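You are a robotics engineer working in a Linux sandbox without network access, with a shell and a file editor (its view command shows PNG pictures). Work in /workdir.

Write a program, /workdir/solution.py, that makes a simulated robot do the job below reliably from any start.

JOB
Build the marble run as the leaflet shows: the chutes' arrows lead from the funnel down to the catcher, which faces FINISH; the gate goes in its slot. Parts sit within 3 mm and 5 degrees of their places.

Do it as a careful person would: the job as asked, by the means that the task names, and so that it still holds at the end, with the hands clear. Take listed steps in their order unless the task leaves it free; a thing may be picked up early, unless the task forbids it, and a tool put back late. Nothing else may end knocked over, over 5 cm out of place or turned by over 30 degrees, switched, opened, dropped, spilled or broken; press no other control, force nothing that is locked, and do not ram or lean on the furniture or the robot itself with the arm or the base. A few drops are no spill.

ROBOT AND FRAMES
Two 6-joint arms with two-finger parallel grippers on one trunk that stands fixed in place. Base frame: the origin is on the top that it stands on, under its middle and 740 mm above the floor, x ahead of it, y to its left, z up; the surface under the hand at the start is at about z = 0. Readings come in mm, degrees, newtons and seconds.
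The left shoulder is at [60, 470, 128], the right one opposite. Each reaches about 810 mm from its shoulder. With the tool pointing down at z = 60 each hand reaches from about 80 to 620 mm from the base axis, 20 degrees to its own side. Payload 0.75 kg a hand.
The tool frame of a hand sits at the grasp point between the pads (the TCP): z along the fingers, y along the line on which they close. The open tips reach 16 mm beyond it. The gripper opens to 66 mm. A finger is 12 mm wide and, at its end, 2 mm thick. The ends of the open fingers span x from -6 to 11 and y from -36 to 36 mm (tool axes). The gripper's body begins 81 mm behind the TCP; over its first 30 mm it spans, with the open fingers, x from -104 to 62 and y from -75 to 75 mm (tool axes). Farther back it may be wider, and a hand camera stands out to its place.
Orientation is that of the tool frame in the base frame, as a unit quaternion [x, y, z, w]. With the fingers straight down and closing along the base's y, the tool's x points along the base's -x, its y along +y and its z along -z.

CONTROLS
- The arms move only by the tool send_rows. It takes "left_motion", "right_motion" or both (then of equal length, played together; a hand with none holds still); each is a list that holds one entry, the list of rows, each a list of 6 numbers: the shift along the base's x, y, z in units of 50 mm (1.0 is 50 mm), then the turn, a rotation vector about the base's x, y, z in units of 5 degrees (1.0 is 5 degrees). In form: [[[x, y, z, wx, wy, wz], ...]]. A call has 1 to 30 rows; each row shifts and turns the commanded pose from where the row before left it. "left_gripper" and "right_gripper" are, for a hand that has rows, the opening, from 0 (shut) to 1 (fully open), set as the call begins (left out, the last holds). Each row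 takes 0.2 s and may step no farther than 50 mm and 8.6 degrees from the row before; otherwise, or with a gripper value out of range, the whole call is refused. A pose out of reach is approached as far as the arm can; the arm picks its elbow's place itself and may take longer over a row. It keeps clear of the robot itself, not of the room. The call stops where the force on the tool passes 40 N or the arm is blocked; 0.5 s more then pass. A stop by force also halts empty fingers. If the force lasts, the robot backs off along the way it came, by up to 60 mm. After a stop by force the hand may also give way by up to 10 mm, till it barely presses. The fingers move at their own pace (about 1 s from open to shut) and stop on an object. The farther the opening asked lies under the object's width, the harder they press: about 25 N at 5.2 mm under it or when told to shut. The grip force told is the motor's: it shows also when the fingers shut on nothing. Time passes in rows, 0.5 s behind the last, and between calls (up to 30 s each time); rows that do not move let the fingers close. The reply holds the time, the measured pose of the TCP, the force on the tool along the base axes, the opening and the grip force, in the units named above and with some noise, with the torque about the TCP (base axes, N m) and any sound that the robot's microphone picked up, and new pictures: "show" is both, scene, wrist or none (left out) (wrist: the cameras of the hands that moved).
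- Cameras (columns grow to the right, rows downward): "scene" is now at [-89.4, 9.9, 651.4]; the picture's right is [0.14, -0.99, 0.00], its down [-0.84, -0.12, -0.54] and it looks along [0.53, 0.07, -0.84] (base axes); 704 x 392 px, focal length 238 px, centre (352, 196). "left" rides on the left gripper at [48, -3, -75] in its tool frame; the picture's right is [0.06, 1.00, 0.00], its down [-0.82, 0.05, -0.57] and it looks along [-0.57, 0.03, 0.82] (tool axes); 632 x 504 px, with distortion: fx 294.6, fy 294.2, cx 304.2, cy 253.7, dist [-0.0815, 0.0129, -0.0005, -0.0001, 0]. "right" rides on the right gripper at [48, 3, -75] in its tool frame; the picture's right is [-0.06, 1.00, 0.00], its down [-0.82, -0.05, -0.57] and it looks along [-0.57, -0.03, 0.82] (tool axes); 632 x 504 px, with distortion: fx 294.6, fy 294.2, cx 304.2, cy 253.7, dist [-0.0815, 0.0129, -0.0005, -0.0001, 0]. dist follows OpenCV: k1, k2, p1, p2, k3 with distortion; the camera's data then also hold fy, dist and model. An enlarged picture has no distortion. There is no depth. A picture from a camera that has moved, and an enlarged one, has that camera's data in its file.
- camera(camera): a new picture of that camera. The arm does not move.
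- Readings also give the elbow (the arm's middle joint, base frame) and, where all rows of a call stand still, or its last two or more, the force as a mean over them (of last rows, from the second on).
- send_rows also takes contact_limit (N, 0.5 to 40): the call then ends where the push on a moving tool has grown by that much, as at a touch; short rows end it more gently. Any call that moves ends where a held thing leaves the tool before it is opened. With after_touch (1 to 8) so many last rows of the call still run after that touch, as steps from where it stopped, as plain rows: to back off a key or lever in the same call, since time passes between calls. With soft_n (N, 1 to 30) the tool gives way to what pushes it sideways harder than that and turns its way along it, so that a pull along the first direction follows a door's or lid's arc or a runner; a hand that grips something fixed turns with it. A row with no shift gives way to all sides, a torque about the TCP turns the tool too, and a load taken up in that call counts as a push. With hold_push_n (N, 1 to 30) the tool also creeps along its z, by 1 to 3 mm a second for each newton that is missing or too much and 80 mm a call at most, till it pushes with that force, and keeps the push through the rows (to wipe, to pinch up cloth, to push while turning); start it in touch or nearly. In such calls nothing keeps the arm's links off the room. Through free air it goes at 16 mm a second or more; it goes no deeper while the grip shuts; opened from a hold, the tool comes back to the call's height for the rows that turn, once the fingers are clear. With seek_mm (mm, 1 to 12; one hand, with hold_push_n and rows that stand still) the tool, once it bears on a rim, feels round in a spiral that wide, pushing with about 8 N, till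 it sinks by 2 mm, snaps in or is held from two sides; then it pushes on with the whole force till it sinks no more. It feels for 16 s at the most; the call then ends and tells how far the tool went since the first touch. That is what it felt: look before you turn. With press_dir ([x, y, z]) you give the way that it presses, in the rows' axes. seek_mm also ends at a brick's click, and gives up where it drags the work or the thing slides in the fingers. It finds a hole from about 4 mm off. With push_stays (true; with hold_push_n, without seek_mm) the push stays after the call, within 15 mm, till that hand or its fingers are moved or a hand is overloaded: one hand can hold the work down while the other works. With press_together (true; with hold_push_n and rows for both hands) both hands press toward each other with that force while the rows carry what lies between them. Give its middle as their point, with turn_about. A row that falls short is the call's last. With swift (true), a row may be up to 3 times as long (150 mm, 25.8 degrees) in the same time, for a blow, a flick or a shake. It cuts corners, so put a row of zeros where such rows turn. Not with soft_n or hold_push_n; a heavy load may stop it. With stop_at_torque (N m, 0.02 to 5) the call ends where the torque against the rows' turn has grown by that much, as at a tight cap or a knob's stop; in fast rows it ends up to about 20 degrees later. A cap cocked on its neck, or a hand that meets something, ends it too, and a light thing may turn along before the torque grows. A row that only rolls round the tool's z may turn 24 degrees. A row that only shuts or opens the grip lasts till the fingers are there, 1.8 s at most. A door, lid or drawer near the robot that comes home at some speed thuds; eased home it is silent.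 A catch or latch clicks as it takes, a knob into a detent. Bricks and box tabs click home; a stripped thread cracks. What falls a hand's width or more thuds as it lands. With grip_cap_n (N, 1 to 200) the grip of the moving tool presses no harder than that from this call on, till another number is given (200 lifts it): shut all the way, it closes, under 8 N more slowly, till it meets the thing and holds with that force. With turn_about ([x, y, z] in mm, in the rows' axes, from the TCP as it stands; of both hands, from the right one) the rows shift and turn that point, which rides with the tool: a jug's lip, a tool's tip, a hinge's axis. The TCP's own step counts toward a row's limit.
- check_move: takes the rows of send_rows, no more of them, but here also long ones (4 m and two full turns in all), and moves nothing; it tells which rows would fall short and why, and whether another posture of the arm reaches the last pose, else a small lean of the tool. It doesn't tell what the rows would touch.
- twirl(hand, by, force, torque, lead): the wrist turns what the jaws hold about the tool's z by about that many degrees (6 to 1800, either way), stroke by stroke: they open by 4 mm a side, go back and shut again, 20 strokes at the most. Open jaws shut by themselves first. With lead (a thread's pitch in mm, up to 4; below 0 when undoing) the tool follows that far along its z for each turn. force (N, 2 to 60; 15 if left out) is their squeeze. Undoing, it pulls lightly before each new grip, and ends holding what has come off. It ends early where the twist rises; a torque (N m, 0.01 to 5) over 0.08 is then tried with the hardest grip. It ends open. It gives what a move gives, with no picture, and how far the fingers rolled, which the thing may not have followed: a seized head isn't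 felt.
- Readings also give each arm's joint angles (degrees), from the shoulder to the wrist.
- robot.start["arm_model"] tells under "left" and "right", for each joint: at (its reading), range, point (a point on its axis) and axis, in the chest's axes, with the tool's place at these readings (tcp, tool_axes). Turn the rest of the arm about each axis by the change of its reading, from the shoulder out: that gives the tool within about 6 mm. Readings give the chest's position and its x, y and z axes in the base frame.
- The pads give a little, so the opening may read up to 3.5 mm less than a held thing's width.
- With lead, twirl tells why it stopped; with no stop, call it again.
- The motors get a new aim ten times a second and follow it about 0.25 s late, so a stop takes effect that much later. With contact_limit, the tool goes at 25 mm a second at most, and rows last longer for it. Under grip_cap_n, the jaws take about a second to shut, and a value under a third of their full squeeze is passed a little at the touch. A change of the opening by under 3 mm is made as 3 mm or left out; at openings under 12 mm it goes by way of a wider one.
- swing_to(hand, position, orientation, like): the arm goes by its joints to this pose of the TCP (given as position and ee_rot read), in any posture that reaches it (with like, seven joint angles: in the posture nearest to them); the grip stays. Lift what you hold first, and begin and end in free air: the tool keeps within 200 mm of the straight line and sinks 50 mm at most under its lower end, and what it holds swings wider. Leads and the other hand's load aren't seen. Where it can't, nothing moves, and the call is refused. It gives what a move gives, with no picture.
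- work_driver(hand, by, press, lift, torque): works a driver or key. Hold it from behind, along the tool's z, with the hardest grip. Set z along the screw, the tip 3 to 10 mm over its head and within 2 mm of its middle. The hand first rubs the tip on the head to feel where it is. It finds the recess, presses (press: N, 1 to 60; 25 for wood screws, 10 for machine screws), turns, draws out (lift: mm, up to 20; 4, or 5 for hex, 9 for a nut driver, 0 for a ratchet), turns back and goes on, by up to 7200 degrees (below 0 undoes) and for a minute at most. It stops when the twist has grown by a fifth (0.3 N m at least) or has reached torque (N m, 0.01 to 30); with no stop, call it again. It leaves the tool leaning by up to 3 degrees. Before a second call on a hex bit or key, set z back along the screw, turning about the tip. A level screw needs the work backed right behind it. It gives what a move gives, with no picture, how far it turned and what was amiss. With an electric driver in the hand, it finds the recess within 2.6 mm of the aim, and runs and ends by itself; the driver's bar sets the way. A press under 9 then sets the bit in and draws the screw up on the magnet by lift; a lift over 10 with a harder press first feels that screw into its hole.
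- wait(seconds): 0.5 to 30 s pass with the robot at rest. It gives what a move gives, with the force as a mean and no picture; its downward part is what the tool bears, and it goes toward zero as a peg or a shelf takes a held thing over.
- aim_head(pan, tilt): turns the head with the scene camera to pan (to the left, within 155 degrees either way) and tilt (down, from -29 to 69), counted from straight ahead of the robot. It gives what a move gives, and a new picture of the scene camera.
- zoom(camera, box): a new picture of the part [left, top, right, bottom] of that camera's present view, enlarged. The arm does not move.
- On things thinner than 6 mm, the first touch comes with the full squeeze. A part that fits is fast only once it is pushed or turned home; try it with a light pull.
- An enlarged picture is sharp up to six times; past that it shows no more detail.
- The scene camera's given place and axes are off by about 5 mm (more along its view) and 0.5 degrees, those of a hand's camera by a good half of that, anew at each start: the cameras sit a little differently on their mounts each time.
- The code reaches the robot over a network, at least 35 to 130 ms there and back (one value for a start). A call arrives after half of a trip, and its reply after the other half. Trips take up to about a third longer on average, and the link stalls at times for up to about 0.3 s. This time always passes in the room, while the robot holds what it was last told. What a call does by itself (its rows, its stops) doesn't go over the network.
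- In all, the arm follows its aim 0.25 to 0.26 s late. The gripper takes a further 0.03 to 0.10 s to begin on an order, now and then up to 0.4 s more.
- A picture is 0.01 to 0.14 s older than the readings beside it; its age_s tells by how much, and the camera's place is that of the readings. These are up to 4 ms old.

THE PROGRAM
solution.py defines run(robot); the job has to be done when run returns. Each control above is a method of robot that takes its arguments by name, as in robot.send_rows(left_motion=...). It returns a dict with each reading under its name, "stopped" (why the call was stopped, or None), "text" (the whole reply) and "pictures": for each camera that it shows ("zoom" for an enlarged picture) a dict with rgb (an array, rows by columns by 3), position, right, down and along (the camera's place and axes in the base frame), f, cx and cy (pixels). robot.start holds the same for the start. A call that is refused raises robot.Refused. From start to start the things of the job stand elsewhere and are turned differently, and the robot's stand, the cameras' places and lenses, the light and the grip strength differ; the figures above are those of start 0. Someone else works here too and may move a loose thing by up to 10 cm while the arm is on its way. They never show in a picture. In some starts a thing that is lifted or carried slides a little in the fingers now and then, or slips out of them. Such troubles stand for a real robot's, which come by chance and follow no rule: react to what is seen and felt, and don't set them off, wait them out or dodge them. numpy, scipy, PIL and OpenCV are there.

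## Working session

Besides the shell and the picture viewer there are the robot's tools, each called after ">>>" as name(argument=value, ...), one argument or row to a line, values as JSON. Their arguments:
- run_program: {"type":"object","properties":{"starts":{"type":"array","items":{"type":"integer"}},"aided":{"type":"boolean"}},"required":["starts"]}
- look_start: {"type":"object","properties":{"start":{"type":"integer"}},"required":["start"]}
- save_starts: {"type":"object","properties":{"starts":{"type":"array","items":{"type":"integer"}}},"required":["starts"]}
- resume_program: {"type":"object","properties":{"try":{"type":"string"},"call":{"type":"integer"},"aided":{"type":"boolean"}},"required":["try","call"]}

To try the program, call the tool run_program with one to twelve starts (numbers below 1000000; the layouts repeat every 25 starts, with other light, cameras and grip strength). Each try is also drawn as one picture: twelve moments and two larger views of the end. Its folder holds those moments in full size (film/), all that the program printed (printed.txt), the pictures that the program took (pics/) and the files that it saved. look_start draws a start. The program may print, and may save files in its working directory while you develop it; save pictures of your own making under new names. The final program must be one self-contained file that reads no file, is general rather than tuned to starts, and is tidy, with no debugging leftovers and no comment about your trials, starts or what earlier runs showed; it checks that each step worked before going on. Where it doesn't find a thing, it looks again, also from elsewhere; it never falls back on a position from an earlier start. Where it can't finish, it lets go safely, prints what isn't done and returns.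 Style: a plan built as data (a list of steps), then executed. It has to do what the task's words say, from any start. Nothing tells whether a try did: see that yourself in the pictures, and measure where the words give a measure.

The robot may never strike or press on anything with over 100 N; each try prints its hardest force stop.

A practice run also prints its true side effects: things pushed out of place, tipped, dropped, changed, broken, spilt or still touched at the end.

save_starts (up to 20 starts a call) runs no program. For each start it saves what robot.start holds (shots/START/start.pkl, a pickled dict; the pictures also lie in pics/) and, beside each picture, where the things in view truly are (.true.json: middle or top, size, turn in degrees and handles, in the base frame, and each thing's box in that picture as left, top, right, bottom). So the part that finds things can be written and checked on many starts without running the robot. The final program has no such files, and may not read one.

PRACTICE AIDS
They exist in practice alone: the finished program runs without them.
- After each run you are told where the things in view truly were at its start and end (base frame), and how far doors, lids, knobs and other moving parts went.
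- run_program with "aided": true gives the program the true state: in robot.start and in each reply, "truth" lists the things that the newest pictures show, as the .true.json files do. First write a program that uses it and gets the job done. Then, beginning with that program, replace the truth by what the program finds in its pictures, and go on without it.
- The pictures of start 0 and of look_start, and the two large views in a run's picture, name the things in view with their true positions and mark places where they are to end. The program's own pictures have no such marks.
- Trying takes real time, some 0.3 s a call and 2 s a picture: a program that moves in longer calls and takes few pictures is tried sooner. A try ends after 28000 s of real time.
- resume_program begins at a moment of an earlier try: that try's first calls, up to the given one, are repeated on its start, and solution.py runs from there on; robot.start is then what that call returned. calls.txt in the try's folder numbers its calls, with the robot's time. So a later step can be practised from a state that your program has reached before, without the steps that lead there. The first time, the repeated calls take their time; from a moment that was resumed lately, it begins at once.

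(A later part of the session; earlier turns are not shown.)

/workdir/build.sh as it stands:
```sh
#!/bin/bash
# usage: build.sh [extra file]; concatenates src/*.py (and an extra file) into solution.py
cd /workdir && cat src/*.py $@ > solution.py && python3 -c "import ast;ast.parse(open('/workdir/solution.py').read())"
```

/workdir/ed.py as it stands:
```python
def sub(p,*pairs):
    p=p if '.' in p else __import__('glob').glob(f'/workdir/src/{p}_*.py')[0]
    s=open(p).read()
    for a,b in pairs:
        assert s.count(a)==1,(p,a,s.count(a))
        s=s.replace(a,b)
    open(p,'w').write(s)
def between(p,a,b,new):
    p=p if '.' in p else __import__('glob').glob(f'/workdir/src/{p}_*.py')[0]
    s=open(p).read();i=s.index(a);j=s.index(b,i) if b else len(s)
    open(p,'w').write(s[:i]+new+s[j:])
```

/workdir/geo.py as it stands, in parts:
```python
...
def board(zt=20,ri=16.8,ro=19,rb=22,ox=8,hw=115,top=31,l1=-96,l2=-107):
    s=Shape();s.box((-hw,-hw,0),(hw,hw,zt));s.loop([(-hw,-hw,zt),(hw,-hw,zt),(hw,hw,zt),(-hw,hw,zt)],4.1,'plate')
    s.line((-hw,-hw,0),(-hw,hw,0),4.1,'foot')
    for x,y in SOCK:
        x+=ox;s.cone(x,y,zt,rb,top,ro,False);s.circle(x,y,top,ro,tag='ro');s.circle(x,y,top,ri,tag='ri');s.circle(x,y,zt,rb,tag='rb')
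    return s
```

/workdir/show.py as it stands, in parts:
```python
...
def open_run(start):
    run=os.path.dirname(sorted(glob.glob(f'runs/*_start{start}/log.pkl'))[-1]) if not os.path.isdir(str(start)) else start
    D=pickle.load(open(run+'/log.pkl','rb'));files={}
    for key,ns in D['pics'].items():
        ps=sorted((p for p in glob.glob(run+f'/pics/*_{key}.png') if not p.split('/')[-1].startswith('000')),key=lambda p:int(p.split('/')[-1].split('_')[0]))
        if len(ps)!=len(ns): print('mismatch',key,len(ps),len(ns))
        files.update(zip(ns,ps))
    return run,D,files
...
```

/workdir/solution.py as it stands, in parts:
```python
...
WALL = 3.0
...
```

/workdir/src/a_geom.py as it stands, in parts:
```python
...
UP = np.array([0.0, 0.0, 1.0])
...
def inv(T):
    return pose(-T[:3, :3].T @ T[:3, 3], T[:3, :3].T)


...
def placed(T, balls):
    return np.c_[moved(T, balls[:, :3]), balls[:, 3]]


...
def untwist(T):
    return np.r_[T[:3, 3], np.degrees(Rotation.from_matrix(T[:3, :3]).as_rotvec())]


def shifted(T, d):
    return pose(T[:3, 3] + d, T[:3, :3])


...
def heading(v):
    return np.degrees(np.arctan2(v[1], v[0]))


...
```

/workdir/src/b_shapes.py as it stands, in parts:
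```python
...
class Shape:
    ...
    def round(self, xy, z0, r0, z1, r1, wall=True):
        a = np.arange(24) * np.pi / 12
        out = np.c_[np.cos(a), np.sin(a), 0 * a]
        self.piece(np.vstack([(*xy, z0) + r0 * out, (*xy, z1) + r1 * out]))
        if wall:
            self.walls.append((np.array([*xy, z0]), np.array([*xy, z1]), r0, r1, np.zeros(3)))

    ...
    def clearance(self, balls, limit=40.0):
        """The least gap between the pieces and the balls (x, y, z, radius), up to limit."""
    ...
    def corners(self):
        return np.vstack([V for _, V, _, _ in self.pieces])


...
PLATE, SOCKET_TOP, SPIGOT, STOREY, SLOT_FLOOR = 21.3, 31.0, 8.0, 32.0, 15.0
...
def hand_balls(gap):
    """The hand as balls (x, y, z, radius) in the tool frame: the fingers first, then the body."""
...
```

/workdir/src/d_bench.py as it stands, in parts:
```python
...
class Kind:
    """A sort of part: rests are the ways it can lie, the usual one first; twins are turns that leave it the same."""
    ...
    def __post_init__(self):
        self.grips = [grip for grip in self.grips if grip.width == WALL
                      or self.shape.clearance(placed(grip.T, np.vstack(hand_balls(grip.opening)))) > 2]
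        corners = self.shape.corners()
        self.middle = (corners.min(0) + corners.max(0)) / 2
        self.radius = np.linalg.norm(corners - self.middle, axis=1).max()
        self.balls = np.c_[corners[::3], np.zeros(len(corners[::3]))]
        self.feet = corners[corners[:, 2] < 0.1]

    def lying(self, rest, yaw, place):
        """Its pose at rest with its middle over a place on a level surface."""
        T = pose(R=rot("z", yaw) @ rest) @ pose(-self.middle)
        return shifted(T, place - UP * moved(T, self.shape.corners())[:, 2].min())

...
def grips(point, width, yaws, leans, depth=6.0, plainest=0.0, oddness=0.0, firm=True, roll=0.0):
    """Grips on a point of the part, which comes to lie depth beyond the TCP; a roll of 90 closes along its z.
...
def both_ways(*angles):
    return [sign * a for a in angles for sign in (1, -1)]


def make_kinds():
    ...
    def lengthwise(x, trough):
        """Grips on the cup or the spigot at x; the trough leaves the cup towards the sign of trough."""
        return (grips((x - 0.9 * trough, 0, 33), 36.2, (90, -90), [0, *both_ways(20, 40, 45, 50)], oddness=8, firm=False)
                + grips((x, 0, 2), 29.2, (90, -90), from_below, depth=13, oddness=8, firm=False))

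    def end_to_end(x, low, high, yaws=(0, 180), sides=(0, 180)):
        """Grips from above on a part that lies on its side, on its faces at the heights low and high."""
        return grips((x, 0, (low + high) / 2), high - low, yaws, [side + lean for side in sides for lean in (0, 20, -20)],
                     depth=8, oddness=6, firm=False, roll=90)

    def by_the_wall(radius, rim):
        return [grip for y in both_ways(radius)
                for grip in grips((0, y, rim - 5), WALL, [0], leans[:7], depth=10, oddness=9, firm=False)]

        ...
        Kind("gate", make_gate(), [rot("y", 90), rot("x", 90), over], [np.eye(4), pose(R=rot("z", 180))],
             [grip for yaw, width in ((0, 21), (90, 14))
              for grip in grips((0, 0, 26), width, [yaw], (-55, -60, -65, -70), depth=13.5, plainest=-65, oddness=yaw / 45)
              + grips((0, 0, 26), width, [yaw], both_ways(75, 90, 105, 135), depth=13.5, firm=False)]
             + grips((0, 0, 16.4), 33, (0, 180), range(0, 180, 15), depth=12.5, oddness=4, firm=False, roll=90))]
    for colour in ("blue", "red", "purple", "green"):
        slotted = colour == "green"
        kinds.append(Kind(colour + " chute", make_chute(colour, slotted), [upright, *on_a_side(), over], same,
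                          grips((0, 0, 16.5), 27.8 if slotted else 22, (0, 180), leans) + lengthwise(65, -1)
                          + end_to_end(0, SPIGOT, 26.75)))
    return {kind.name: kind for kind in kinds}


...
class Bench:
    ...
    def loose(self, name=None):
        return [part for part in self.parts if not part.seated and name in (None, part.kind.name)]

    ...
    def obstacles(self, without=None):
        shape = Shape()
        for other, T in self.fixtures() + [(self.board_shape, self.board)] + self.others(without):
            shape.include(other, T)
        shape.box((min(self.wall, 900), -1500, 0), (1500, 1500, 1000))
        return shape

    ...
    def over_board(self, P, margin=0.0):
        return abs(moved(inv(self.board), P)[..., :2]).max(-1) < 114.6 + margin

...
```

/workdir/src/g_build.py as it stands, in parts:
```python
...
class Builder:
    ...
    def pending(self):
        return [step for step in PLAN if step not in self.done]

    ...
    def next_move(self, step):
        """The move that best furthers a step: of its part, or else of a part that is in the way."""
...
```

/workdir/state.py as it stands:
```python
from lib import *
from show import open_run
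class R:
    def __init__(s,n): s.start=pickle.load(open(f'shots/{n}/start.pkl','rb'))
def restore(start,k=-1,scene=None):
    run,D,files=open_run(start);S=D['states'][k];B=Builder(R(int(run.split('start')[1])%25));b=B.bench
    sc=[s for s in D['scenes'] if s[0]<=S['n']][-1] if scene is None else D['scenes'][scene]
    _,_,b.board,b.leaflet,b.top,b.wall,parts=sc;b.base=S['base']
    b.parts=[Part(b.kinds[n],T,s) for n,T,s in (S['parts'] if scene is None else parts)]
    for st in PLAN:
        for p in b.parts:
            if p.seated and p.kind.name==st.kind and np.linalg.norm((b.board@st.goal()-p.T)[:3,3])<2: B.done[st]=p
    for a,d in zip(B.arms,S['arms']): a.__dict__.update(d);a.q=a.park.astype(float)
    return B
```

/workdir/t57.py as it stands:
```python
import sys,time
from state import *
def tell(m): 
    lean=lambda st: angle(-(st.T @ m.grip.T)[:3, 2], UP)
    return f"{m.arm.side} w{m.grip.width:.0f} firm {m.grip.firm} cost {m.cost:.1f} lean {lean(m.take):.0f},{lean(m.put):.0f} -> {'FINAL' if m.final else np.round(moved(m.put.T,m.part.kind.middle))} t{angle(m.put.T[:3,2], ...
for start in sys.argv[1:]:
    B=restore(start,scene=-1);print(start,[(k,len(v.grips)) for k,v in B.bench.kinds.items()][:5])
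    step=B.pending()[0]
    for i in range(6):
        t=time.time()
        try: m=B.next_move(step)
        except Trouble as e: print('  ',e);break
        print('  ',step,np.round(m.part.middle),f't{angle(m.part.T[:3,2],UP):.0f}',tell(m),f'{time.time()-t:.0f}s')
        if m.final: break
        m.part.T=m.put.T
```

```bash
cd /workdir && python3 - <<'E'
from ed import *
sub('d',('''        self.grips = [grip for grip in self.grips if grip.width == WALL
                      or self.shape.clearance(placed(grip.T, np.vstack(hand_balls(grip.opening)))) > 2]
''','''        self.grips = [grip for grip in self.grips if grip.width == WALL or self.shape.clearance(
            placed(grip.T, np.vstack(hand_balls(grip.opening)))) > (2 if grip.firm else 0.3)]
'''),
('''(x - 0.9 * trough, 0, 33), 36.2, (90, -90), [0, *both_ways(20, 40, 45, 50)], oddness=8, firm=False)''','''(x - 0.9 * trough, 0, 37), 36.2, (90, -90), both_ways(40, 45, 50), oddness=8, firm=False)'''),
('''grips((x, 0, 2), 29.2, (90, -90), from_below, depth=13, oddness=8, firm=False))''','''grips((x, 0, 0), 29.2, (90, -90), from_below, depth=11, oddness=8, firm=False))'''))
between('d','    def end_to_end(','    def by_the_wall','''    def end_to_end(x, low, high, sides=(0, 180), depth=8.0):
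        """Grips from above on a part that lies on its side, on its faces at the heights low and high."""
        return grips((x, 0, (low + high) / 2), high - low, (0, 180), [side + a for side in sides for a in (0, 20, -20)],
                     depth=depth, oddness=depth / 2, firm=False, roll=90)

''')
sub('d',('''leans) + lengthwise(65, -1)
                          + end_to_end(0, SPIGOT, 26.75)))''','''leans)
                          + lengthwise(65, -1) + lengthwise(-65, 1)
                          + end_to_end(0, SPIGOT, 26.75) + end_to_end(0, SPIGOT, 26.75, depth=20.5)))'''))
E
python3 - <<'E'
from lib import *
import collections
for k,v in list(make_kinds().items())[:5]:
    print(k,dict(collections.Counter((g.width,g.firm) for g in v.grips)),[(g.width,round(float(c),1)) for g in v.grips if g.width!=3 and (c:=v.shape.clearance(placed(g.T,np.vstack(hand_balls(g.opening)))))<2 and g.width not in(29.2,36.2)])
E
python3 t57.py 219 210 202 | cut -c1-200
```

```text
funnel {(56.8, True): 11, (56.8, False): 6, (3.0, False): 14} []
catcher {(38, True): 50, (22, True): 13, (36.2, False): 12, (29.2, False): 12, (40, False): 12, (16.5, False): 12} [(16.5, 1.5), (16.5, 1.5)]
column {(38, True): 12, (38, False): 8, (3.0, False): 14, (40, False): 6} []
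gate {(21, True): 4, (21, False): 8, (14, True): 4, (14, False): 8, (33, False): 24} []
blue chute {(22, True): 14, (36.2, False): 24, (29.2, False): 24, (18.75, False): 24} []
219 [('funnel', 31), ('catcher', 111), ('column', 40), ('gate', 48), ('blue chute', 86)]
   catcher on A, storey 0 [286. 120.  38.] t91 left w36 firm False cost 17.8 lean 41,50 -> [209. 340.  20.] t0 4s
   catcher on A, storey 0 [209. 340.  20.] t0 left w38 firm True cost 0.9 lean 0,0 -> FINAL t0 0s
210 [('funnel', 31), ('catcher', 111), ('column', 40), ('gate', 48), ('blue chute', 86)]
   blue chute on C to A, storey 1 [200.  97.  19.] t91 left w36 firm False cost 16.1 lean 41,50 -> [ 97. 200.  20.] t0 2s
   blue chute on C to A, storey 1 [ 97. 200.  20.] t0 left w22 firm True cost 0.1 lean 0,0 -> FINAL t0 0s
202 [('funnel', 31), ('catcher', 111), ('column', 40), ('gate', 48), ('blue chute', 86)]
   column on A, storey 2 [ 387. -179.   20.] t180 right w38 firm False cost 32.4 lean 50,40 -> [  51. -149.   19.] t90 8s
   column on A, storey 2 [  51. -149.   19.] t90 right w38 firm True cost 4.7 lean 50,40 -> FINAL t0 6s
```

```bash
cd /workdir && cat > t61.py <<'E'
import sys,time
from state import *
rng=np.random.default_rng(int(sys.argv[1]))
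starts=[132,149,151,153,155,156,157,158,144,145,146,147,148,150]
for case in range(int(sys.argv[2])):
    start=int(rng.choice(starts));_,D,_=open_run(start);k=int(rng.integers(len(D['states'])))
    B=restore(start,k);b=B.bench;step=B.pending()[0];part=b.loose(step.kind)[0];kind=part.kind
    ob=b.obstacles(without=part)
    while 1:
        r=int(rng.integers(1,len(kind.rests)));p=b.board[:3,3]+np.r_[rng.normal(0,110),rng.normal(0,160),0]
        on=b.over_board(p);T=kind.lying(kind.rests[r],rng.uniform(0,360),p+PLATE*on*UP)
        if ob.clearance(placed(shifted(T,.5*UP),np.c_[kind.shape.corners(),np.zeros(len(kind.shape.corners()))]))>0 and 30<p[0]<560: break
    part.T=T;out=[];t=time.time();res='LOOP'
    for other in b.loose(step.kind)[1:]: other.kind=Kind('x',kind.shape,kind.rests,kind.twins,[])
    for i in range(5):
        try: m=B.next_move(step)
        except Trouble as e: res='NONE';break
        out.append(f"{'' if m.part is part else m.part.kind.name+':'}w{m.grip.width:.0f}/{m.cost:.0f}")
        if m.final: res='ok';break
        m.part.T=m.put.T
    print(res,start,k,step.kind,'rest',r,'rel',np.round(p-b.board[:3,3])[:2],'yaw',round(heading(T[:3,0] if abs(T[2,0])<.7 else T[:3,2])),out,f'{time.time()-t:.0f}s',flush=True)
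E
(nice python3 t61.py 0 70 > mc0.txt 2>&1 &) ; ./build.sh devlog.py
```

```text
(no output)
```

>>> run_program(
  starts=[312,1006,1051,1055,1038,1001],
)

```text
start 312: the program ran to its end; ended at 558 s after 215 calls; force stops 0; side effects: none; picture: runs/033_start312/film.png
truly, at the start (base frame, mm): tower column middle [247.0, -378.0, 20.0], turned 146.0 degrees; tower column middle [107.0, -123.0, 20.0], turned -125.0 degrees; tower column middle [332.0, -230.0, 20.0], turned 80.0 degrees; tower column middle [127.0, 325.0, 20.0], turned 161.0 degrees; tower column middle [334.0, 169.0, 20.0], turned 104.0 degrees; marble chute middle [316.0, 92.0, 20.0], turned 179.0 degrees; marble chute middle [343.0, -359.0, 20.0], turned -96.0 degrees; marble chute middle [540.0, 200.0, 20.0], turned -5.0 degrees; marble chute middle [437.0, -319.0, 20.0], turned 88.0 degrees; marble catcher middle [327.0, 419.0, 20.0], turned 17.0 degrees; start funnel middle [295.0, 250.0, 16.0], turned -101.0 degrees; start gate middle [593.0, -441.0, 7.0], turned -71.0 degrees; marble run board middle [335.0, -70.0, 16.0], turned -90.0 degrees; marble run leaflet middle [616.0, -81.0, 133.0], turned -93.0 degrees; gate rest middle [355.0, -495.0, 8.0], turned -90.0 degrees
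truly, at the end (base frame, mm): tower column middle [305.0, -135.0, 43.0], turned 160.0 degrees; tower column middle [305.0, -135.0, 75.0], turned -155.0 degrees; tower column middle [418.0, -70.0, 139.0], turned -50.0 degrees; tower column middle [305.0, -5.0, 107.0], turned -166.0 degrees; marble chute middle [361.0, -38.0, 75.0], turned 150.0 degrees; marble chute middle [361.0, -103.0, 107.0], turned 30.0 degrees; marble chute middle [305.0, -70.0, 139.0], turned -90.0 degrees; marble chute middle [361.0, -38.0, 171.0], turned 150.0 degrees; marble catcher middle [288.0, -5.0, 43.0], turned -180.0 degrees; start funnel middle [417.0, -70.0, 199.0], turned 48.0 degrees; start gate middle [361.0, -38.0, 181.0], turned -30.0 degrees; long spacer middle [275.0, 660.0, 17.0], turned -90.0 degrees; medium spacer middle [275.0, 600.0, 12.0], turned -90.0 degrees; short spacer middle [275.0, 720.0, 6.0], turned -90.0 degrees; medium spacer middle [335.0, 660.0, 12.0], turned -90.0 degrees; thumb nut middle [335.0, 720.0, 7.0], turned -90.0 degrees
The marble run is built.

start 1006: the program ran to its end; ended at 676 s after 273 calls; force stops 0; side effects: none; picture: runs/033_start1006/film.png
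truly, at the start (base frame, mm): tower column middle [364.0, -241.0, 20.0], turned 40.0 degrees; tower column middle [204.0, -187.0, 20.0], turned -75.0 degrees; tower column middle [263.0, -449.0, 20.0], turned 85.0 degrees; tower column middle [292.0, -137.0, 20.0], turned -20.0 degrees; tower column middle [96.0, 191.0, 20.0], turned 133.0 degrees; marble chute middle [322.0, 289.0, 20.0], turned 179.0 degrees; marble chute middle [149.0, -288.0, 20.0], turned 24.0 degrees; marble chute middle [381.0, 438.0, 20.0], turned -96.0 degrees; marble chute middle [404.0, -500.0, 20.0], turned -155.0 degrees; marble catcher middle [235.0, 459.0, 20.0], turned -119.0 degrees; start funnel middle [541.0, 449.0, 16.0], turned 79.0 degrees; start gate middle [503.0, -192.0, 7.0], turned 178.0 degrees; marble run board middle [335.0, 30.0, 16.0], turned -90.0 degrees; marble run leaflet middle [587.0, 168.0, 133.0], turned -86.0 degrees; gate rest middle [355.0, -395.0, 8.0], turned -90.0 degrees
truly, at the end (base frame, mm): tower column middle [307.0, -33.0, 43.0], turned 56.0 degrees; tower column middle [419.0, 32.0, 139.0], turned 118.0 degrees; tower column middle [419.0, 32.0, 43.0], turned -5.0 degrees; tower column middle [307.0, -33.0, 75.0], turned -34.0 degrees; tower column middle [306.0, 96.0, 107.0], turned 164.0 degrees; marble chute middle [362.0, 64.0, 75.0], turned 150.0 degrees; marble chute middle [363.0, -1.0, 107.0], turned 30.0 degrees; marble chute middle [307.0, 31.0, 139.0], turned -90.0 degrees; marble chute middle [363.0, 64.0, 171.0], turned 150.0 degrees; marble catcher middle [289.0, 96.0, 43.0], turned -180.0 degrees; start funnel middle [420.0, 32.0, 199.0], turned 125.0 degrees; start gate middle [363.0, 63.0, 181.0], turned -30.0 degrees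; medium spacer middle [275.0, 700.0, 12.0], turned -90.0 degrees; long spacer middle [275.0, 760.0, 17.0], turned -90.0 degrees; thumb nut middle [305.0, 635.0, 7.0], turned -90.0 degrees; short spacer middle [335.0, 700.0, 6.0], turned -90.0 degrees
The marble run is built.

start 1051: the program ran to its end; ended at 600 s after 241 calls; force stops 0; side effects: none; picture: runs/033_start1051/film.png
truly, at the start (base frame, mm): tower column middle [166.0, -375.0, 20.0], turned 64.0 degrees; tower column middle [476.0, -562.0, 20.0], turned -34.0 degrees; tower column middle [400.0, -542.0, 20.0], turned 163.0 degrees; tower column middle [441.0, -84.0, 20.0], turned -44.0 degrees; tower column middle [105.0, -201.0, 20.0], turned -97.0 degrees; marble chute middle [359.0, 173.0, 20.0], turned 81.0 degrees; marble chute middle [308.0, -432.0, 20.0], turned 81.0 degrees; marble chute middle [378.0, 12.0, 20.0], turned 6.0 degrees; marble chute middle [386.0, -393.0, 20.0], turned 82.0 degrees; marble catcher middle [168.0, 15.0, 20.0], turned 95.0 degrees; start funnel middle [256.0, 188.0, 16.0], turned -159.0 degrees; start gate middle [231.0, -437.0, 7.0], turned -143.0 degrees; marble run board middle [285.0, -170.0, 16.0], turned -90.0 degrees; gate rest middle [305.0, -595.0, 8.0], turned -90.0 degrees; marble run leaflet middle [582.0, -182.0, 133.0], turned -90.0 degrees
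truly, at the end (base frame, mm): tower column middle [255.0, -234.0, 75.0], turned 65.0 degrees; tower column middle [368.0, -169.0, 139.0], turned 45.0 degrees; tower column middle [368.0, -170.0, 43.0], turned -137.0 degrees; tower column middle [255.0, -235.0, 43.0], turned -43.0 degrees; tower column middle [256.0, -104.0, 107.0], turned -112.0 degrees; marble chute middle [312.0, -137.0, 75.0], turned 150.0 degrees; marble chute middle [312.0, -202.0, 107.0], turned 30.0 degrees; marble chute middle [256.0, -169.0, 139.0], turned -90.0 degrees; marble chute middle [312.0, -136.0, 171.0], turned 150.0 degrees; marble catcher middle [238.0, -105.0, 43.0], turned -180.0 degrees; start funnel middle [368.0, -169.0, 199.0], turned -67.0 degrees; start gate middle [312.0, -136.0, 181.0], turned 150.0 degrees; short spacer middle [225.0, 620.0, 6.0], turned -90.0 degrees; long spacer middle [225.0, 560.0, 17.0], turned -90.0 degrees; thumb nut middle [285.0, 620.0, 7.0], turned -90.0 degrees; gate rest middle [305.0, -595.0, 8.0], turned -90.0 degrees
The marble run is built.

start 1055: the program ran to its end; ended at 676 s after 271 calls; force stops 0; side effects: none; picture: runs/033_start1055/film.png
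truly, at the start (base frame, mm): tower column middle [474.0, -233.0, 20.0], turned 46.0 degrees; tower column middle [214.0, -387.0, 20.0], turned 26.0 degrees; tower column middle [557.0, -497.0, 20.0], turned 33.0 degrees; tower column middle [250.0, 99.0, 20.0], turned 34.0 degrees; tower column middle [140.0, 343.0, 20.0], turned -119.0 degrees; marble chute middle [342.0, 231.0, 20.0], turned -87.0 degrees; marble chute middle [338.0, -328.0, 20.0], turned 122.0 degrees; marble chute middle [525.0, 193.0, 20.0], turned 122.0 degrees; marble chute middle [518.0, -401.0, 20.0], turned -24.0 degrees; marble catcher middle [162.0, 88.0, 20.0], turned 169.0 degrees; start funnel middle [333.0, 448.0, 16.0], turned 7.0 degrees; start gate middle [168.0, -242.0, 7.0], turned 167.0 degrees; marble run board middle [335.0, -70.0, 16.0], turned -90.0 degrees; marble run leaflet middle [631.0, -121.0, 133.0], turned -90.0 degrees; gate rest middle [355.0, -495.0, 8.0], turned -90.0 degrees
truly, at the end (base frame, mm): tower column middle [305.0, -135.0, 75.0], turned 30.0 degrees; tower column middle [305.0, -135.0, 43.0], turned 40.0 degrees; tower column middle [418.0, -70.0, 43.0], turned 94.0 degrees; tower column middle [306.0, -5.0, 107.0], turned 79.0 degrees; tower column middle [418.0, -70.0, 139.0], turned 32.0 degrees; marble chute middle [362.0, -38.0, 75.0], turned 150.0 degrees; marble chute middle [361.0, -103.0, 107.0], turned 30.0 degrees; marble chute middle [305.0, -70.0, 139.0], turned -90.0 degrees; marble chute middle [362.0, -38.0, 171.0], turned 150.0 degrees; marble catcher middle [288.0, -5.0, 43.0], turned 180.0 degrees; start funnel middle [418.0, -71.0, 199.0], turned 112.0 degrees; start gate middle [362.0, -38.0, 181.0], turned -30.0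 degrees; long spacer middle [275.0, 660.0, 17.0], turned -90.0 degrees; medium spacer middle [275.0, 600.0, 12.0], turned -90.0 degrees; short spacer middle [275.0, 720.0, 6.0], turned -90.0 degrees; medium spacer middle [335.0, 660.0, 12.0], turned -90.0 degrees
Trouble: the right arm was stopped: stopped in row 7 (right hand): the held thing left the tool; the commanded pose is now the measured one
The marble run is built.

start 1038: the program ran to its end; ended at 601 s after 217 calls; force stops 0; side effects: none; picture: runs/033_start1038/film.png
truly, at the start (base frame, mm): tower column middle [87.0, -183.0, 20.0], turned -88.0 degrees; tower column middle [-41.0, -388.0, 20.0], turned 157.0 degrees; tower column middle [88.0, -258.0, 20.0], turned -126.0 degrees; tower column middle [371.0, 233.0, 20.0], turned -140.0 degrees; tower column middle [-89.0, 160.0, 20.0], turned 108.0 degrees; marble chute middle [118.0, 220.0, 20.0], turned -113.0 degrees; marble chute middle [187.0, -296.0, 20.0], turned 94.0 degrees; marble chute middle [280.0, 205.0, 20.0], turned -88.0 degrees; marble chute middle [340.0, -377.0, 20.0], turned -31.0 degrees; marble catcher middle [136.0, 349.0, 20.0], turned -174.0 degrees; start funnel middle [310.0, 444.0, 16.0], turned -31.0 degrees; start gate middle [261.0, -225.0, 7.0], turned -15.0 degrees; gate rest middle [205.0, -445.0, 8.0], turned -90.0 degrees; marble run board middle [185.0, -20.0, 16.0], turned -90.0 degrees; marble run leaflet middle [454.0, -74.0, 133.0], turned -82.0 degrees
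truly, at the end (base frame, mm): tower column middle [155.0, -85.0, 75.0], turned -102.0 degrees; tower column middle [267.0, -20.0, 139.0], turned 52.0 degrees; tower column middle [155.0, -85.0, 43.0], turned -139.0 degrees; tower column middle [267.0, -20.0, 43.0], turned -170.0 degrees; tower column middle [155.0, 45.0, 107.0], turned 153.0 degrees; marble chute middle [211.0, 12.0, 75.0], turned 150.0 degrees; marble chute middle [211.0, -53.0, 107.0], turned 30.0 degrees; marble chute middle [155.0, -20.0, 139.0], turned -90.0 degrees; marble chute middle [211.0, 12.0, 171.0], turned 150.0 degrees; marble catcher middle [138.0, 45.0, 43.0], turned 180.0 degrees; start funnel middle [267.0, -21.0, 199.0], turned 59.0 degrees; start gate middle [211.0, 11.0, 181.0], turned 150.0 degrees; long spacer middle [125.0, 710.0, 17.0], turned -90.0 degrees; medium spacer middle [125.0, 650.0, 12.0], turned -90.0 degrees; medium spacer middle [185.0, 710.0, 12.0], turned -90.0 degrees; short spacer middle [185.0, 650.0, 6.0], turned -90.0 degrees
The marble run is built.

start 1001: the program ran to its end; ended at 554 s after 232 calls; force stops 0; side effects: none; picture: runs/033_start1001/film.png
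truly, at the start (base frame, mm): tower column middle [166.0, -375.0, 20.0], turned 64.0 degrees; tower column middle [476.0, -562.0, 20.0], turned -34.0 degrees; tower column middle [400.0, -542.0, 20.0], turned 163.0 degrees; tower column middle [441.0, -84.0, 20.0], turned -44.0 degrees; tower column middle [105.0, -201.0, 20.0], turned -97.0 degrees; marble chute middle [359.0, 173.0, 20.0], turned 81.0 degrees; marble chute middle [308.0, -432.0, 20.0], turned 81.0 degrees; marble chute middle [378.0, 12.0, 20.0], turned 6.0 degrees; marble chute middle [386.0, -393.0, 20.0], turned 82.0 degrees; marble catcher middle [168.0, 15.0, 20.0], turned 95.0 degrees; start funnel middle [256.0, 188.0, 16.0], turned -159.0 degrees; start gate middle [231.0, -437.0, 7.0], turned -143.0 degrees; crank handle middle [335.0, 425.0, 13.0], turned -90.0 degrees; output pointer middle [365.0, 493.0, 5.0], turned -90.0 degrees; short spacer middle [285.0, 500.0, 6.0], turned -90.0 degrees; hand crank middle [365.0, 598.0, 11.0], turned -90.0 degrees
truly, at the end (base frame, mm): tower column middle [367.0, -170.0, 139.0], turned 81.0 degrees; tower column middle [255.0, -235.0, 75.0], turned 40.0 degrees; tower column middle [368.0, -170.0, 43.0], turned -137.0 degrees; tower column middle [255.0, -105.0, 107.0], turned -28.0 degrees; tower column middle [255.0, -235.0, 43.0], turned -128.0 degrees; marble chute middle [311.0, -137.0, 75.0], turned 150.0 degrees; marble chute middle [311.0, -202.0, 107.0], turned 30.0 degrees; marble chute middle [255.0, -169.0, 139.0], turned -90.0 degrees; marble chute middle [311.0, -137.0, 171.0], turned 150.0 degrees; marble catcher middle [238.0, -105.0, 43.0], turned -180.0 degrees; start funnel middle [367.0, -169.0, 199.0], turned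 -69.0 degrees; start gate middle [311.0, -137.0, 181.0], turned 150.0 degrees; short spacer middle [225.0, 620.0, 6.0], turned -90.0 degrees; long spacer middle [225.0, 560.0, 17.0], turned -90.0 degrees; thumb nut middle [285.0, 620.0, 7.0], turned -90.0 degrees; gate rest middle [305.0, -595.0, 8.0], turned -90.0 degrees
The marble run is built.
```

```bash
cd /workdir; cat L; for s in 1006 1055 1051; do echo == $s; W=170 ./L $s 'LOW\|TROUBLE\|NOT\|SLID\|STOP\|SHORT\|SOUND\|end;' | head -14; done; grep -n "pressed" runs/033_start1006/log.txt | cut -c1-90; cat mc0.txt | grep -v ^ok; grep -c ^ok mc0.txt
```

```text
#!/bin/bash
# L start [pattern]: key lines of the newest log of that start
d=$(dirname $(ls runs/*_start$1/log.txt | tail -1)); grep -v "  fit " $d/log.txt | grep -E "${2:-TROUBLE|STOP|SLID|NOT|REPLAN|end|LOW|Error|SOUND|hand search}" | cut -c1-${W:-190}
== 1006
== 1055
== 1051
38:[ 51  160s]    pressed [0.  0.1 4.5] F [ 0.2 -1.2 14.6]
63:[ 63  190s]    pressed [0.1 0.  5.2] F [ 1.6  3.6 16.1]
88:[ 75  222s]    pressed [ 0.4  0.1 10.1] F [ -8.4 -13.2  11.2]
92:[ 77  224s]    pressed [ 0.7  0.6 18.8] F [-15.3 -21.8  15.3]
104:[ 81  231s]    pressed [0.4 1.1 4.7] F [ 5.2  4.4 12.8]
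108:[ 83  234s]    pressed [ 0.8  0.7 13.3] F [ -6.6 -10.4  15.5]
126:[ 89  243s]    pressed [ 0.6 -0.8  9.9] F [ 1.  -1.3 17.9]
138:[ 93  250s]    pressed [-0.2  2.2  4.8] F [3.3 5.3 9. ]
165:[104  281s]    pressed [-0.  -0.   4.7] F [ 2.7 -3.5 15.9]
187:[115  311s]    pressed [-0.2  0.2  5.2] F [ 3.1  7.9 16. ]
217:[126  343s]    pressed [0.6 0.4 4.8] F [ 2.1  5.2 16.4]
242:[138  376s]    pressed [-0.   0.2  4.5] F [ 0.8 -0.1 11.9]
279:[151  410s]    pressed [-0.3 -0.5  4.6] F [ 2.8 -5.3 16.1]
304:[163  451s]    pressed [1.4 1.4 4.8] F [ 6.8  7.4 12.9]
308:[165  454s]    pressed [ 1.7  2.6 13.8] F [ 5.3  5.3 16.8]
330:[176  488s]    pressed [ 1.1 -0.2  2.9] F [ 1.5  4.2 12.6]
353:[189  529s]    pressed [-0.2  0.5  5.6] F [  7.4 -10.7   4.8]
372:[205  565s]    pressed [1.1 2.1 3.6] F [ 0.3 -2.  16.8]
404:[235  616s]    pressed [-0.1 -0.5  5.3] F [-0.9 -0.5  8.4]
435:[249  654s]    pressed [ 0.4 -0.5  4.9] F [ 9.3 -8.3  5.2]
NONE 147 13 funnel rest 3 rel [174. 211.] yaw -49 [] 1s
NONE 157 13 funnel rest 3 rel [  68. -360.] yaw -170 [] 4s
NONE 132 12 gate rest 2 rel [ 12. -12.] yaw 5 [] 1s
NONE 157 0 catcher rest 3 rel [ 94. -78.] yaw 121 ['red chute:w22/27'] 1s
NONE 148 14 funnel rest 1 rel [ 87. -77.] yaw 73 [] 1s
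NONE 155 12 funnel rest 3 rel [ 10. 255.] yaw 177 [] 2s
NONE 149 13 gate rest 2 rel [149. -10.] yaw -124 [] 0s
63
```

```bash
cd /workdir && for s in 1006 1055 1051 1038 1001 312; do echo == $s; W=150 ./L $s | head -9; done; sed -n 68,142p runs/033_start1006/log.txt | grep -v "  fit " | cut -c1-170
```

```text
== 1006
[ 79  227s]   NOT HOME [-0.2 -0.4 20.8  0.5  1.   0.3]
[ 85  237s]   NOT HOME [-1.3  0.5 23.   0.   0.7 -0.1]
[ 91  246s]   NOT HOME [-2.8  0.6 25.5  0.   0.3  0.4]
[174  484s]   SLID [ 0.9  0.  -3.8  0.  -2.8  0.1] gap 27.0
[186  520s]   SLID [ 0.9 -0.  -4.7  0.1 -3.7  0.1] gap 27.0
[273  674s] end; real 1140 cpu 89 picture calls 175 552 other calls 449
== 1055
[ 54  163s]   SLID [ 0.9 -0.   3.4 -0.2 -0.3  0. ] gap 37.0
[ 87  257s]   SLID [ 0.5 -0.1 -3.3 -0.3 -1.5 -0.1] gap 20.7
[108  314s]   STOP stopped in row 7 (right hand): the held thing left the tool; the commanded pose is now the measured one []
[108  314s]   TROUBLE the right arm was stopped: stopped in row 7 (right hand): the held thing left the tool; the commanded pose is now the measured o
[135  370s]   SLID [ 2.1  0.  -3.1 -0.4 -2.3 -0.6] gap 20.7
[271  675s] end; real 993 cpu 102 picture calls 174 441 other calls 412
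== 1051
[ 67  203s]     LOW loose column [0.]
[ 67  203s]   hand search column 1s column(551,-603,20)
[ 67  203s]   REPLAN
[120  337s]   SLID [ 0.1 -0.1 -3.6 -0.4 -2.1 -0.1] gap 21.1
[143  397s]   SLID [ 1.1  0.  -4.7  0.2 -4.  -0.1] gap 21.1
[180  494s]     LOW sight gate 0.67 n 136 
[241  598s] end; real 1055 cpu 86 picture calls 157 502 other calls 416
== 1038
[ 98  294s]     LOW loose red chute [77. 84.]
[126  377s]   SLID [  4.3   0.3 -17.2   0.9 -12.   -0.4] gap 21.1
[217  599s] end; real 1085 cpu 97 picture calls 137 494 other calls 439
== 1001
[ 52  158s]     LOW loose column [0.]
[ 52  158s]   hand search column 1s column(269,-389,20)
[ 52  158s]   REPLAN
[122  341s]     LOW loose purple chute [81. 87.]
[232  553s] end; real 958 cpu 84 picture calls 157 472 other calls 358
== 312
[154  440s]     LOW loose green chute [75. 81.]
[215  557s] end; real 945 cpu 83 picture calls 139 430 other calls 395
[ 66  194s]    seated [-0.1  0.1 -0.1  0.1  0.1  0. ] 0.94
[ 66  194s] MOVE column(273,-449,20) -> C0 right cost 1.8 (0.0,1.3) lean 20,20 plan 1s
[ 70  207s]    taken gap 36.9 hold [-0.   0.  -0.2  0.  -0.1  0. ]
[ 74  219s]    lined up [ 0.6 -0.7 11.4 -0.1 -0.1 -0.2] hold [-0.  -0.1 -0.2 -0.   0.3 -0. ] place-belief [0.1 0.5 0.1]
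[ 75  222s]    pressed [ 0.4  0.1 10.1] F [ -8.4 -13.2  11.2]
[ 77  224s]    pressed [ 0.7  0.6 18.8] F [-15.3 -21.8  15.3]
[ 79  227s]   NOT HOME [-0.2 -0.4 20.8  0.5  1.   0.3]
[ 80  229s]    lined up [ 1.1  0.2 12.8 -0.1  0.2 -0. ] hold [-0.2 -0.1 -0.4 -0.1  0.7 -0. ] place-belief [0.5 1.  0.3]
[ 81  231s]    pressed [0.4 1.1 4.7] F [ 5.2  4.4 12.8]
[ 83  234s]    pressed [ 0.8  0.7 13.3] F [ -6.6 -10.4  15.5]
[ 85  237s]   NOT HOME [-1.3  0.5 23.   0.   0.7 -0.1]
[ 88  241s]    lined up [-1.4 -0.8 12.8  0.1  0.2 -0.2] hold [-0.1 -0.  -0.6  0.   0.8  0. ] place-belief [1.4 2.7 0.1]
[ 89  243s]    pressed [ 0.6 -0.8  9.9] F [ 1.  -1.3 17.9]
[ 91  246s]   NOT HOME [-2.8  0.6 25.5  0.   0.3  0.4]
[ 92  248s]    lined up [ 2.6 -0.6 12.5  0.1 -0.3  0.1] hold [-0.1 -0.  -0.6  0.   0.8  0. ] place-belief [1.7 2.3 0.4]
[ 93  250s]    pressed [-0.2  2.2  4.8] F [3.3 5.3 9. ]
[ 94  251s]    home [-0.3 -0.5 -0.1  0.   0.3  0.1]
```

```bash
cd /workdir && sed -n 78,112p runs/033_start1006/log.txt | cut -c1-130; Z=110 S=380 C=4 python3 show.py 1006 73 76 78 80 82 84 90 94
```

```text
[ 72  215s]       fit white 0.93 110 [-0.1 -0.1 -0.1  0.1  0.3 -0. ]
[ 72  215s]       fit sight column 0.93 n 110 
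[ 72  215s]       fit None 0.93 308 [-0.   0.1  0.1 -0.1 -0.   0.1]
[ 73  218s]       fit white 0.95 110 [-0.  -0.1  0.1  0.   0.1  0. ]
[ 73  218s]       fit sight column 0.95 n 110 
[ 73  218s]       fit None 0.94 191 [ 0.2  0.1 -0.2  0.  -0.   0.1]
[ 74  219s]       fit white 0.94 110 [-0.  -0.1  0.   0.1  0.   0. ]
[ 74  219s]       fit sight column 0.94 n 110 
[ 74  219s]       fit None 0.95 188 [-0.1  0.   0.  -0.1 -0.1  0. ]
[ 74  219s]    lined up [ 0.6 -0.7 11.4 -0.1 -0.1 -0.2] hold [-0.  -0.1 -0.2 -0.   0.3 -0. ] place-belief [0.1 0.5 0.1]
[ 75  222s]    pressed [ 0.4  0.1 10.1] F [ -8.4 -13.2  11.2]
[ 76  222s]       fit white 0.96 110 [-0.  -0.1  0.   0.1  0.1 -0. ]
[ 76  222s]       fit sight column 0.96 n 110 
[ 76  222s]       fit None 0.95 181 [ 0.1  0.1 -0.   0.  -0.  -0. ]
[ 77  224s]    pressed [ 0.7  0.6 18.8] F [-15.3 -21.8  15.3]
[ 78  226s]       fit white 0.93 110 [ 0.1 -0.1  0.1  0.1  0.2 -0. ]
[ 78  226s]       fit sight column 0.93 n 110 
[ 78  226s]       fit None 0.96 179 [0.4 0.8 0.  0.1 0.  0.1]
[ 79  227s]   NOT HOME [-0.2 -0.4 20.8  0.5  1.   0.3]
[ 79  227s]       fit white 0.92 110 [-0.  -0.1 -0.   0.1  0.1 -0. ]
[ 79  227s]       fit sight column 0.92 n 110 
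[ 79  227s]       fit None 0.92 209 [-0.2 -0.4 -0.1 -0.1 -0.1 -0. ]
[ 80  229s]       fit white 0.92 110 [-0.  -0.1  0.1  0.1  0.1 -0. ]
[ 80  229s]       fit sight column 0.92 n 110 
[ 80  229s]       fit None 0.94 190 [ 0.1 -0.1  0.1 -0.   0.   0. ]
[ 80  229s]    lined up [ 1.1  0.2 12.8 -0.1  0.2 -0. ] hold [-0.2 -0.1 -0.4 -0.1  0.7 -0. ] place-belief [0.5 1.  0.3]
[ 81  231s]    pressed [0.4 1.1 4.7] F [ 5.2  4.4 12.8]
[ 82  232s]       fit white 0.96 110 [ 0.  -0.1  0.   0.1  0.  -0. ]
[ 82  232s]       fit sight column 0.96 n 110 
[ 82  232s]       fit None 0.95 170 [ 0.2  0.1 -0.   0.1  0.   0.1]
[ 83  234s]    pressed [ 0.8  0.7 13.3] F [ -6.6 -10.4  15.5]
[ 84  235s]       fit white 0.93 110 [ 0.  -0.   0.2 -0.   0.   0. ]
[ 84  235s]       fit sight column 0.93 n 110 
[ 84  235s]       fit None 0.96 175 [ 0.9  1.2 -0.3  0.1  0.   0. ]
[ 85  237s]   NOT HOME [-1.3  0.5 23.   0.   0.7 -0.1]
```

View /workdir/pics/m1.png

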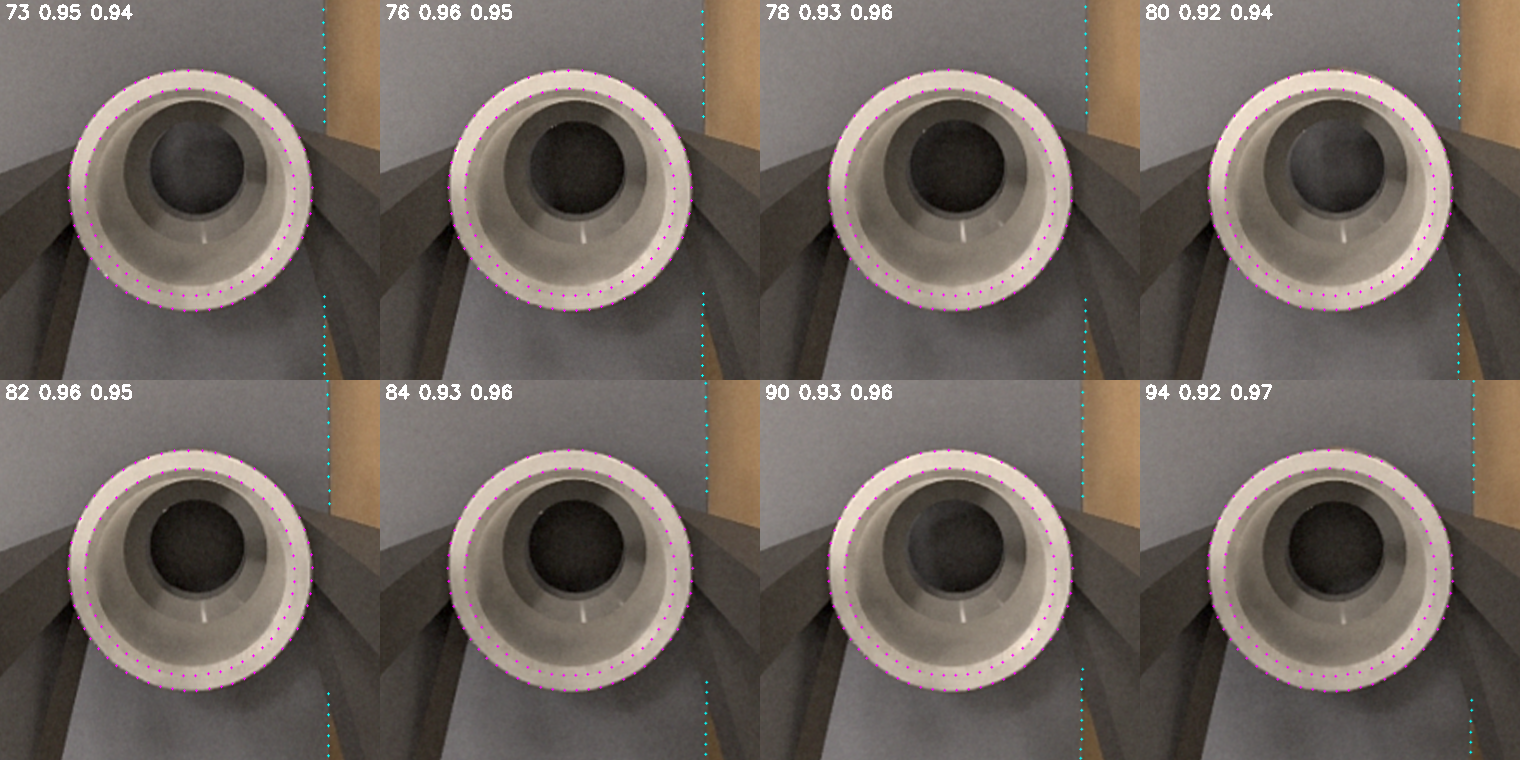

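```bash
cd /workdir && grep -c "NOT HOME" runs/0{22,23,24,25,27,28,33}_*/log.txt | grep -v ":0" ; cat runs/0{22,23,24,25,27,28,33}_*/log.txt | grep -c "   home"; cat > t62.py <<'E'
from lib import *
from show import open_run
run,D,files=open_run(1006)
last=None
for f in D['fits']:
    if 73<=f['n']<=94:
        if f['colour']=='white': last=f['T']
        elif last is not None: print(f['n'],'col',last[:3,3],'col in board',(inv(f['T'])@last)[:3,3]-[83,0,23],'board',untwist(f['T']))
for j in D['joints']:
    if 72<=j[1]<=93: print(j[1],'q',j[3],'aim-q-sag',j[4]-j[3]-j[6],'ways',j[5].astype(int))
E
python3 t62.py
```

```text
runs/022_start129/log.txt:2
runs/024_start141/log.txt:5
runs/024_start142/log.txt:1
runs/025_start149/log.txt:40
runs/027_start149/log.txt:1
runs/033_start1006/log.txt:3
489
73 col [421.71  31.39  36.58] col in board [-1.48 -0.52 13.59] board [340.21  30.89  -0.04  -0.05  -0.02   0.69]
74 col [422.42  31.37  34.49] col in board [-0.68 -0.65 11.39] board [340.15  30.92  -0.02  -0.13  -0.08   0.71]
76 col [423.74  32.87  28.81] col in board [0.58 0.89 5.68] board [340.24  30.98  -0.04  -0.08  -0.12   0.66]
78 col [423.42  33.02  29.06] col in board [-0.18  0.18  5.92] board [340.66  31.81  -0.03   0.02  -0.11   0.72]
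79 col [423.14  33.11  43.93] col in board [-0.12  0.61 20.76] board [340.43  31.42  -0.13  -0.1   -0.21   0.7 ]
80 col [423.7   31.4   36.05] col in board [ 0.24 -1.08 12.77] board [340.57  31.34  -0.01  -0.13  -0.2    0.73]
82 col [423.75  32.8   25.31] col in board [0.11 0.06 2.08] board [340.73  31.46  -0.04  -0.04  -0.18   0.87]
84 col [424.66  34.3   26.89] col in board [0.16 0.31 3.97] board [341.6   32.69  -0.34   0.04  -0.18   0.91]
85 col [424.92  35.27  45.87] col in board [ 0.66  1.29 22.54] board [341.47  32.38   0.01   0.01  -0.22   1.1 ]
86 col [424.6   36.28  36.54] col in board [ 0.24  2.18 13.48] board [341.56  32.44  -0.24  -0.02  -0.21   1.13]
87 col [424.2   36.57  36.23] col in board [-0.47  2.83 12.9 ] board [341.83  32.44   0.11   0.29  -0.15   1.03]
88 col [423.54  35.51  35.9 ] col in board [-0.81  1.36 12.79] board [341.55  32.42  -0.22  -0.04  -0.23   1.18]
90 col [425.    35.01  31.76] col in board [0.13 1.38 8.18] board [342.02  32.17   0.28   0.24  -0.2    1.1 ]
91 col [425.33  36.35  49.07] col in board [ 0.9   2.16 25.84] board [341.63  32.51  -0.     0.01  -0.16   1.15]
92 col [424.2   31.09  35.86] col in board [-0.59 -2.63 12.51] board [341.82  32.32   0.21   0.2   -0.11   1.06]
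94 col [424.46  34.01  23.39] col in board [-0.47  0.26 -0.12] board [341.97  32.47   0.41   0.28  -0.07   0.96]
72 q [ 50.59  46.67  44.26  11.13  73.95 139.51] aim-q-sag [ 0.13 -1.59  1.14  0.19 -0.5  -0.29] ways [-1 -1  1  1 -1 -1]
73 q [ 51.04  47.    50.21  11.25  67.98 138.34] aim-q-sag [-0.06  1.63 -0.27  0.37  0.18 -0.46] ways [ 1  1  1  1 -1 -1]
74 q [ 50.97  47.47  49.7   11.28  68.29 138.2 ] aim-q-sag [-0.21  1.34 -0.77  0.29  0.34 -0.42] ways [-1  1 -1  1  1 -1]
79 q [ 50.9   46.69  49.6   11.65  68.27 137.56] aim-q-sag [-0.05 -1.36 -0.31 -0.03  0.11  0.27] ways [ 0 -1 -1 -1  1  1]
80 q [ 50.9   47.82  48.73  11.16  69.04 138.13] aim-q-sag [ 0.2   1.14 -0.19 -0.27  0.03  0.28] ways [ 1  1 -1 -1  1  1]
85 q [ 50.94  48.02  46.68  11.36  70.26 138.34] aim-q-sag [-0.04 -1.31  0.32 -0.07 -0.34  0.1 ] ways [ 0 -1 -1 -1  1  1]
86 q [ 51.14  48.93  46.65  11.05  69.74 138.31] aim-q-sag [ 0.14  1.24  0.07 -0.31  0.04 -0.24] ways [ 1  1  0 -1 -1 -1]
87 q [ 51.19  48.95  46.66  11.05  69.71 138.27] aim-q-sag [ 0.11  1.31 -0.49 -0.31  0.48 -0.22] ways [ 0  1 -1 -1  1 -1]
88 q [ 51.22  48.58  47.41  10.94  69.35 138.26] aim-q-sag [-0.31 -1.07  0.13  0.3   0.01 -0.38] ways [-1 -1  1  1 -1 -1]
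91 q [ 50.98  48.68  44.77  11.25  71.78 138.02] aim-q-sag [ 0.01 -1.8   0.94 -0.23 -0.73  0.38] ways [ 0 -1 -1 -1  1  1]
92 q [ 50.9   48.04  48.35  10.98  69.37 137.74] aim-q-sag [-0.13 -1.06  0.12 -0.05 -0.13 -0.14] ways [-1 -1  1 -1 -1 -1]
```

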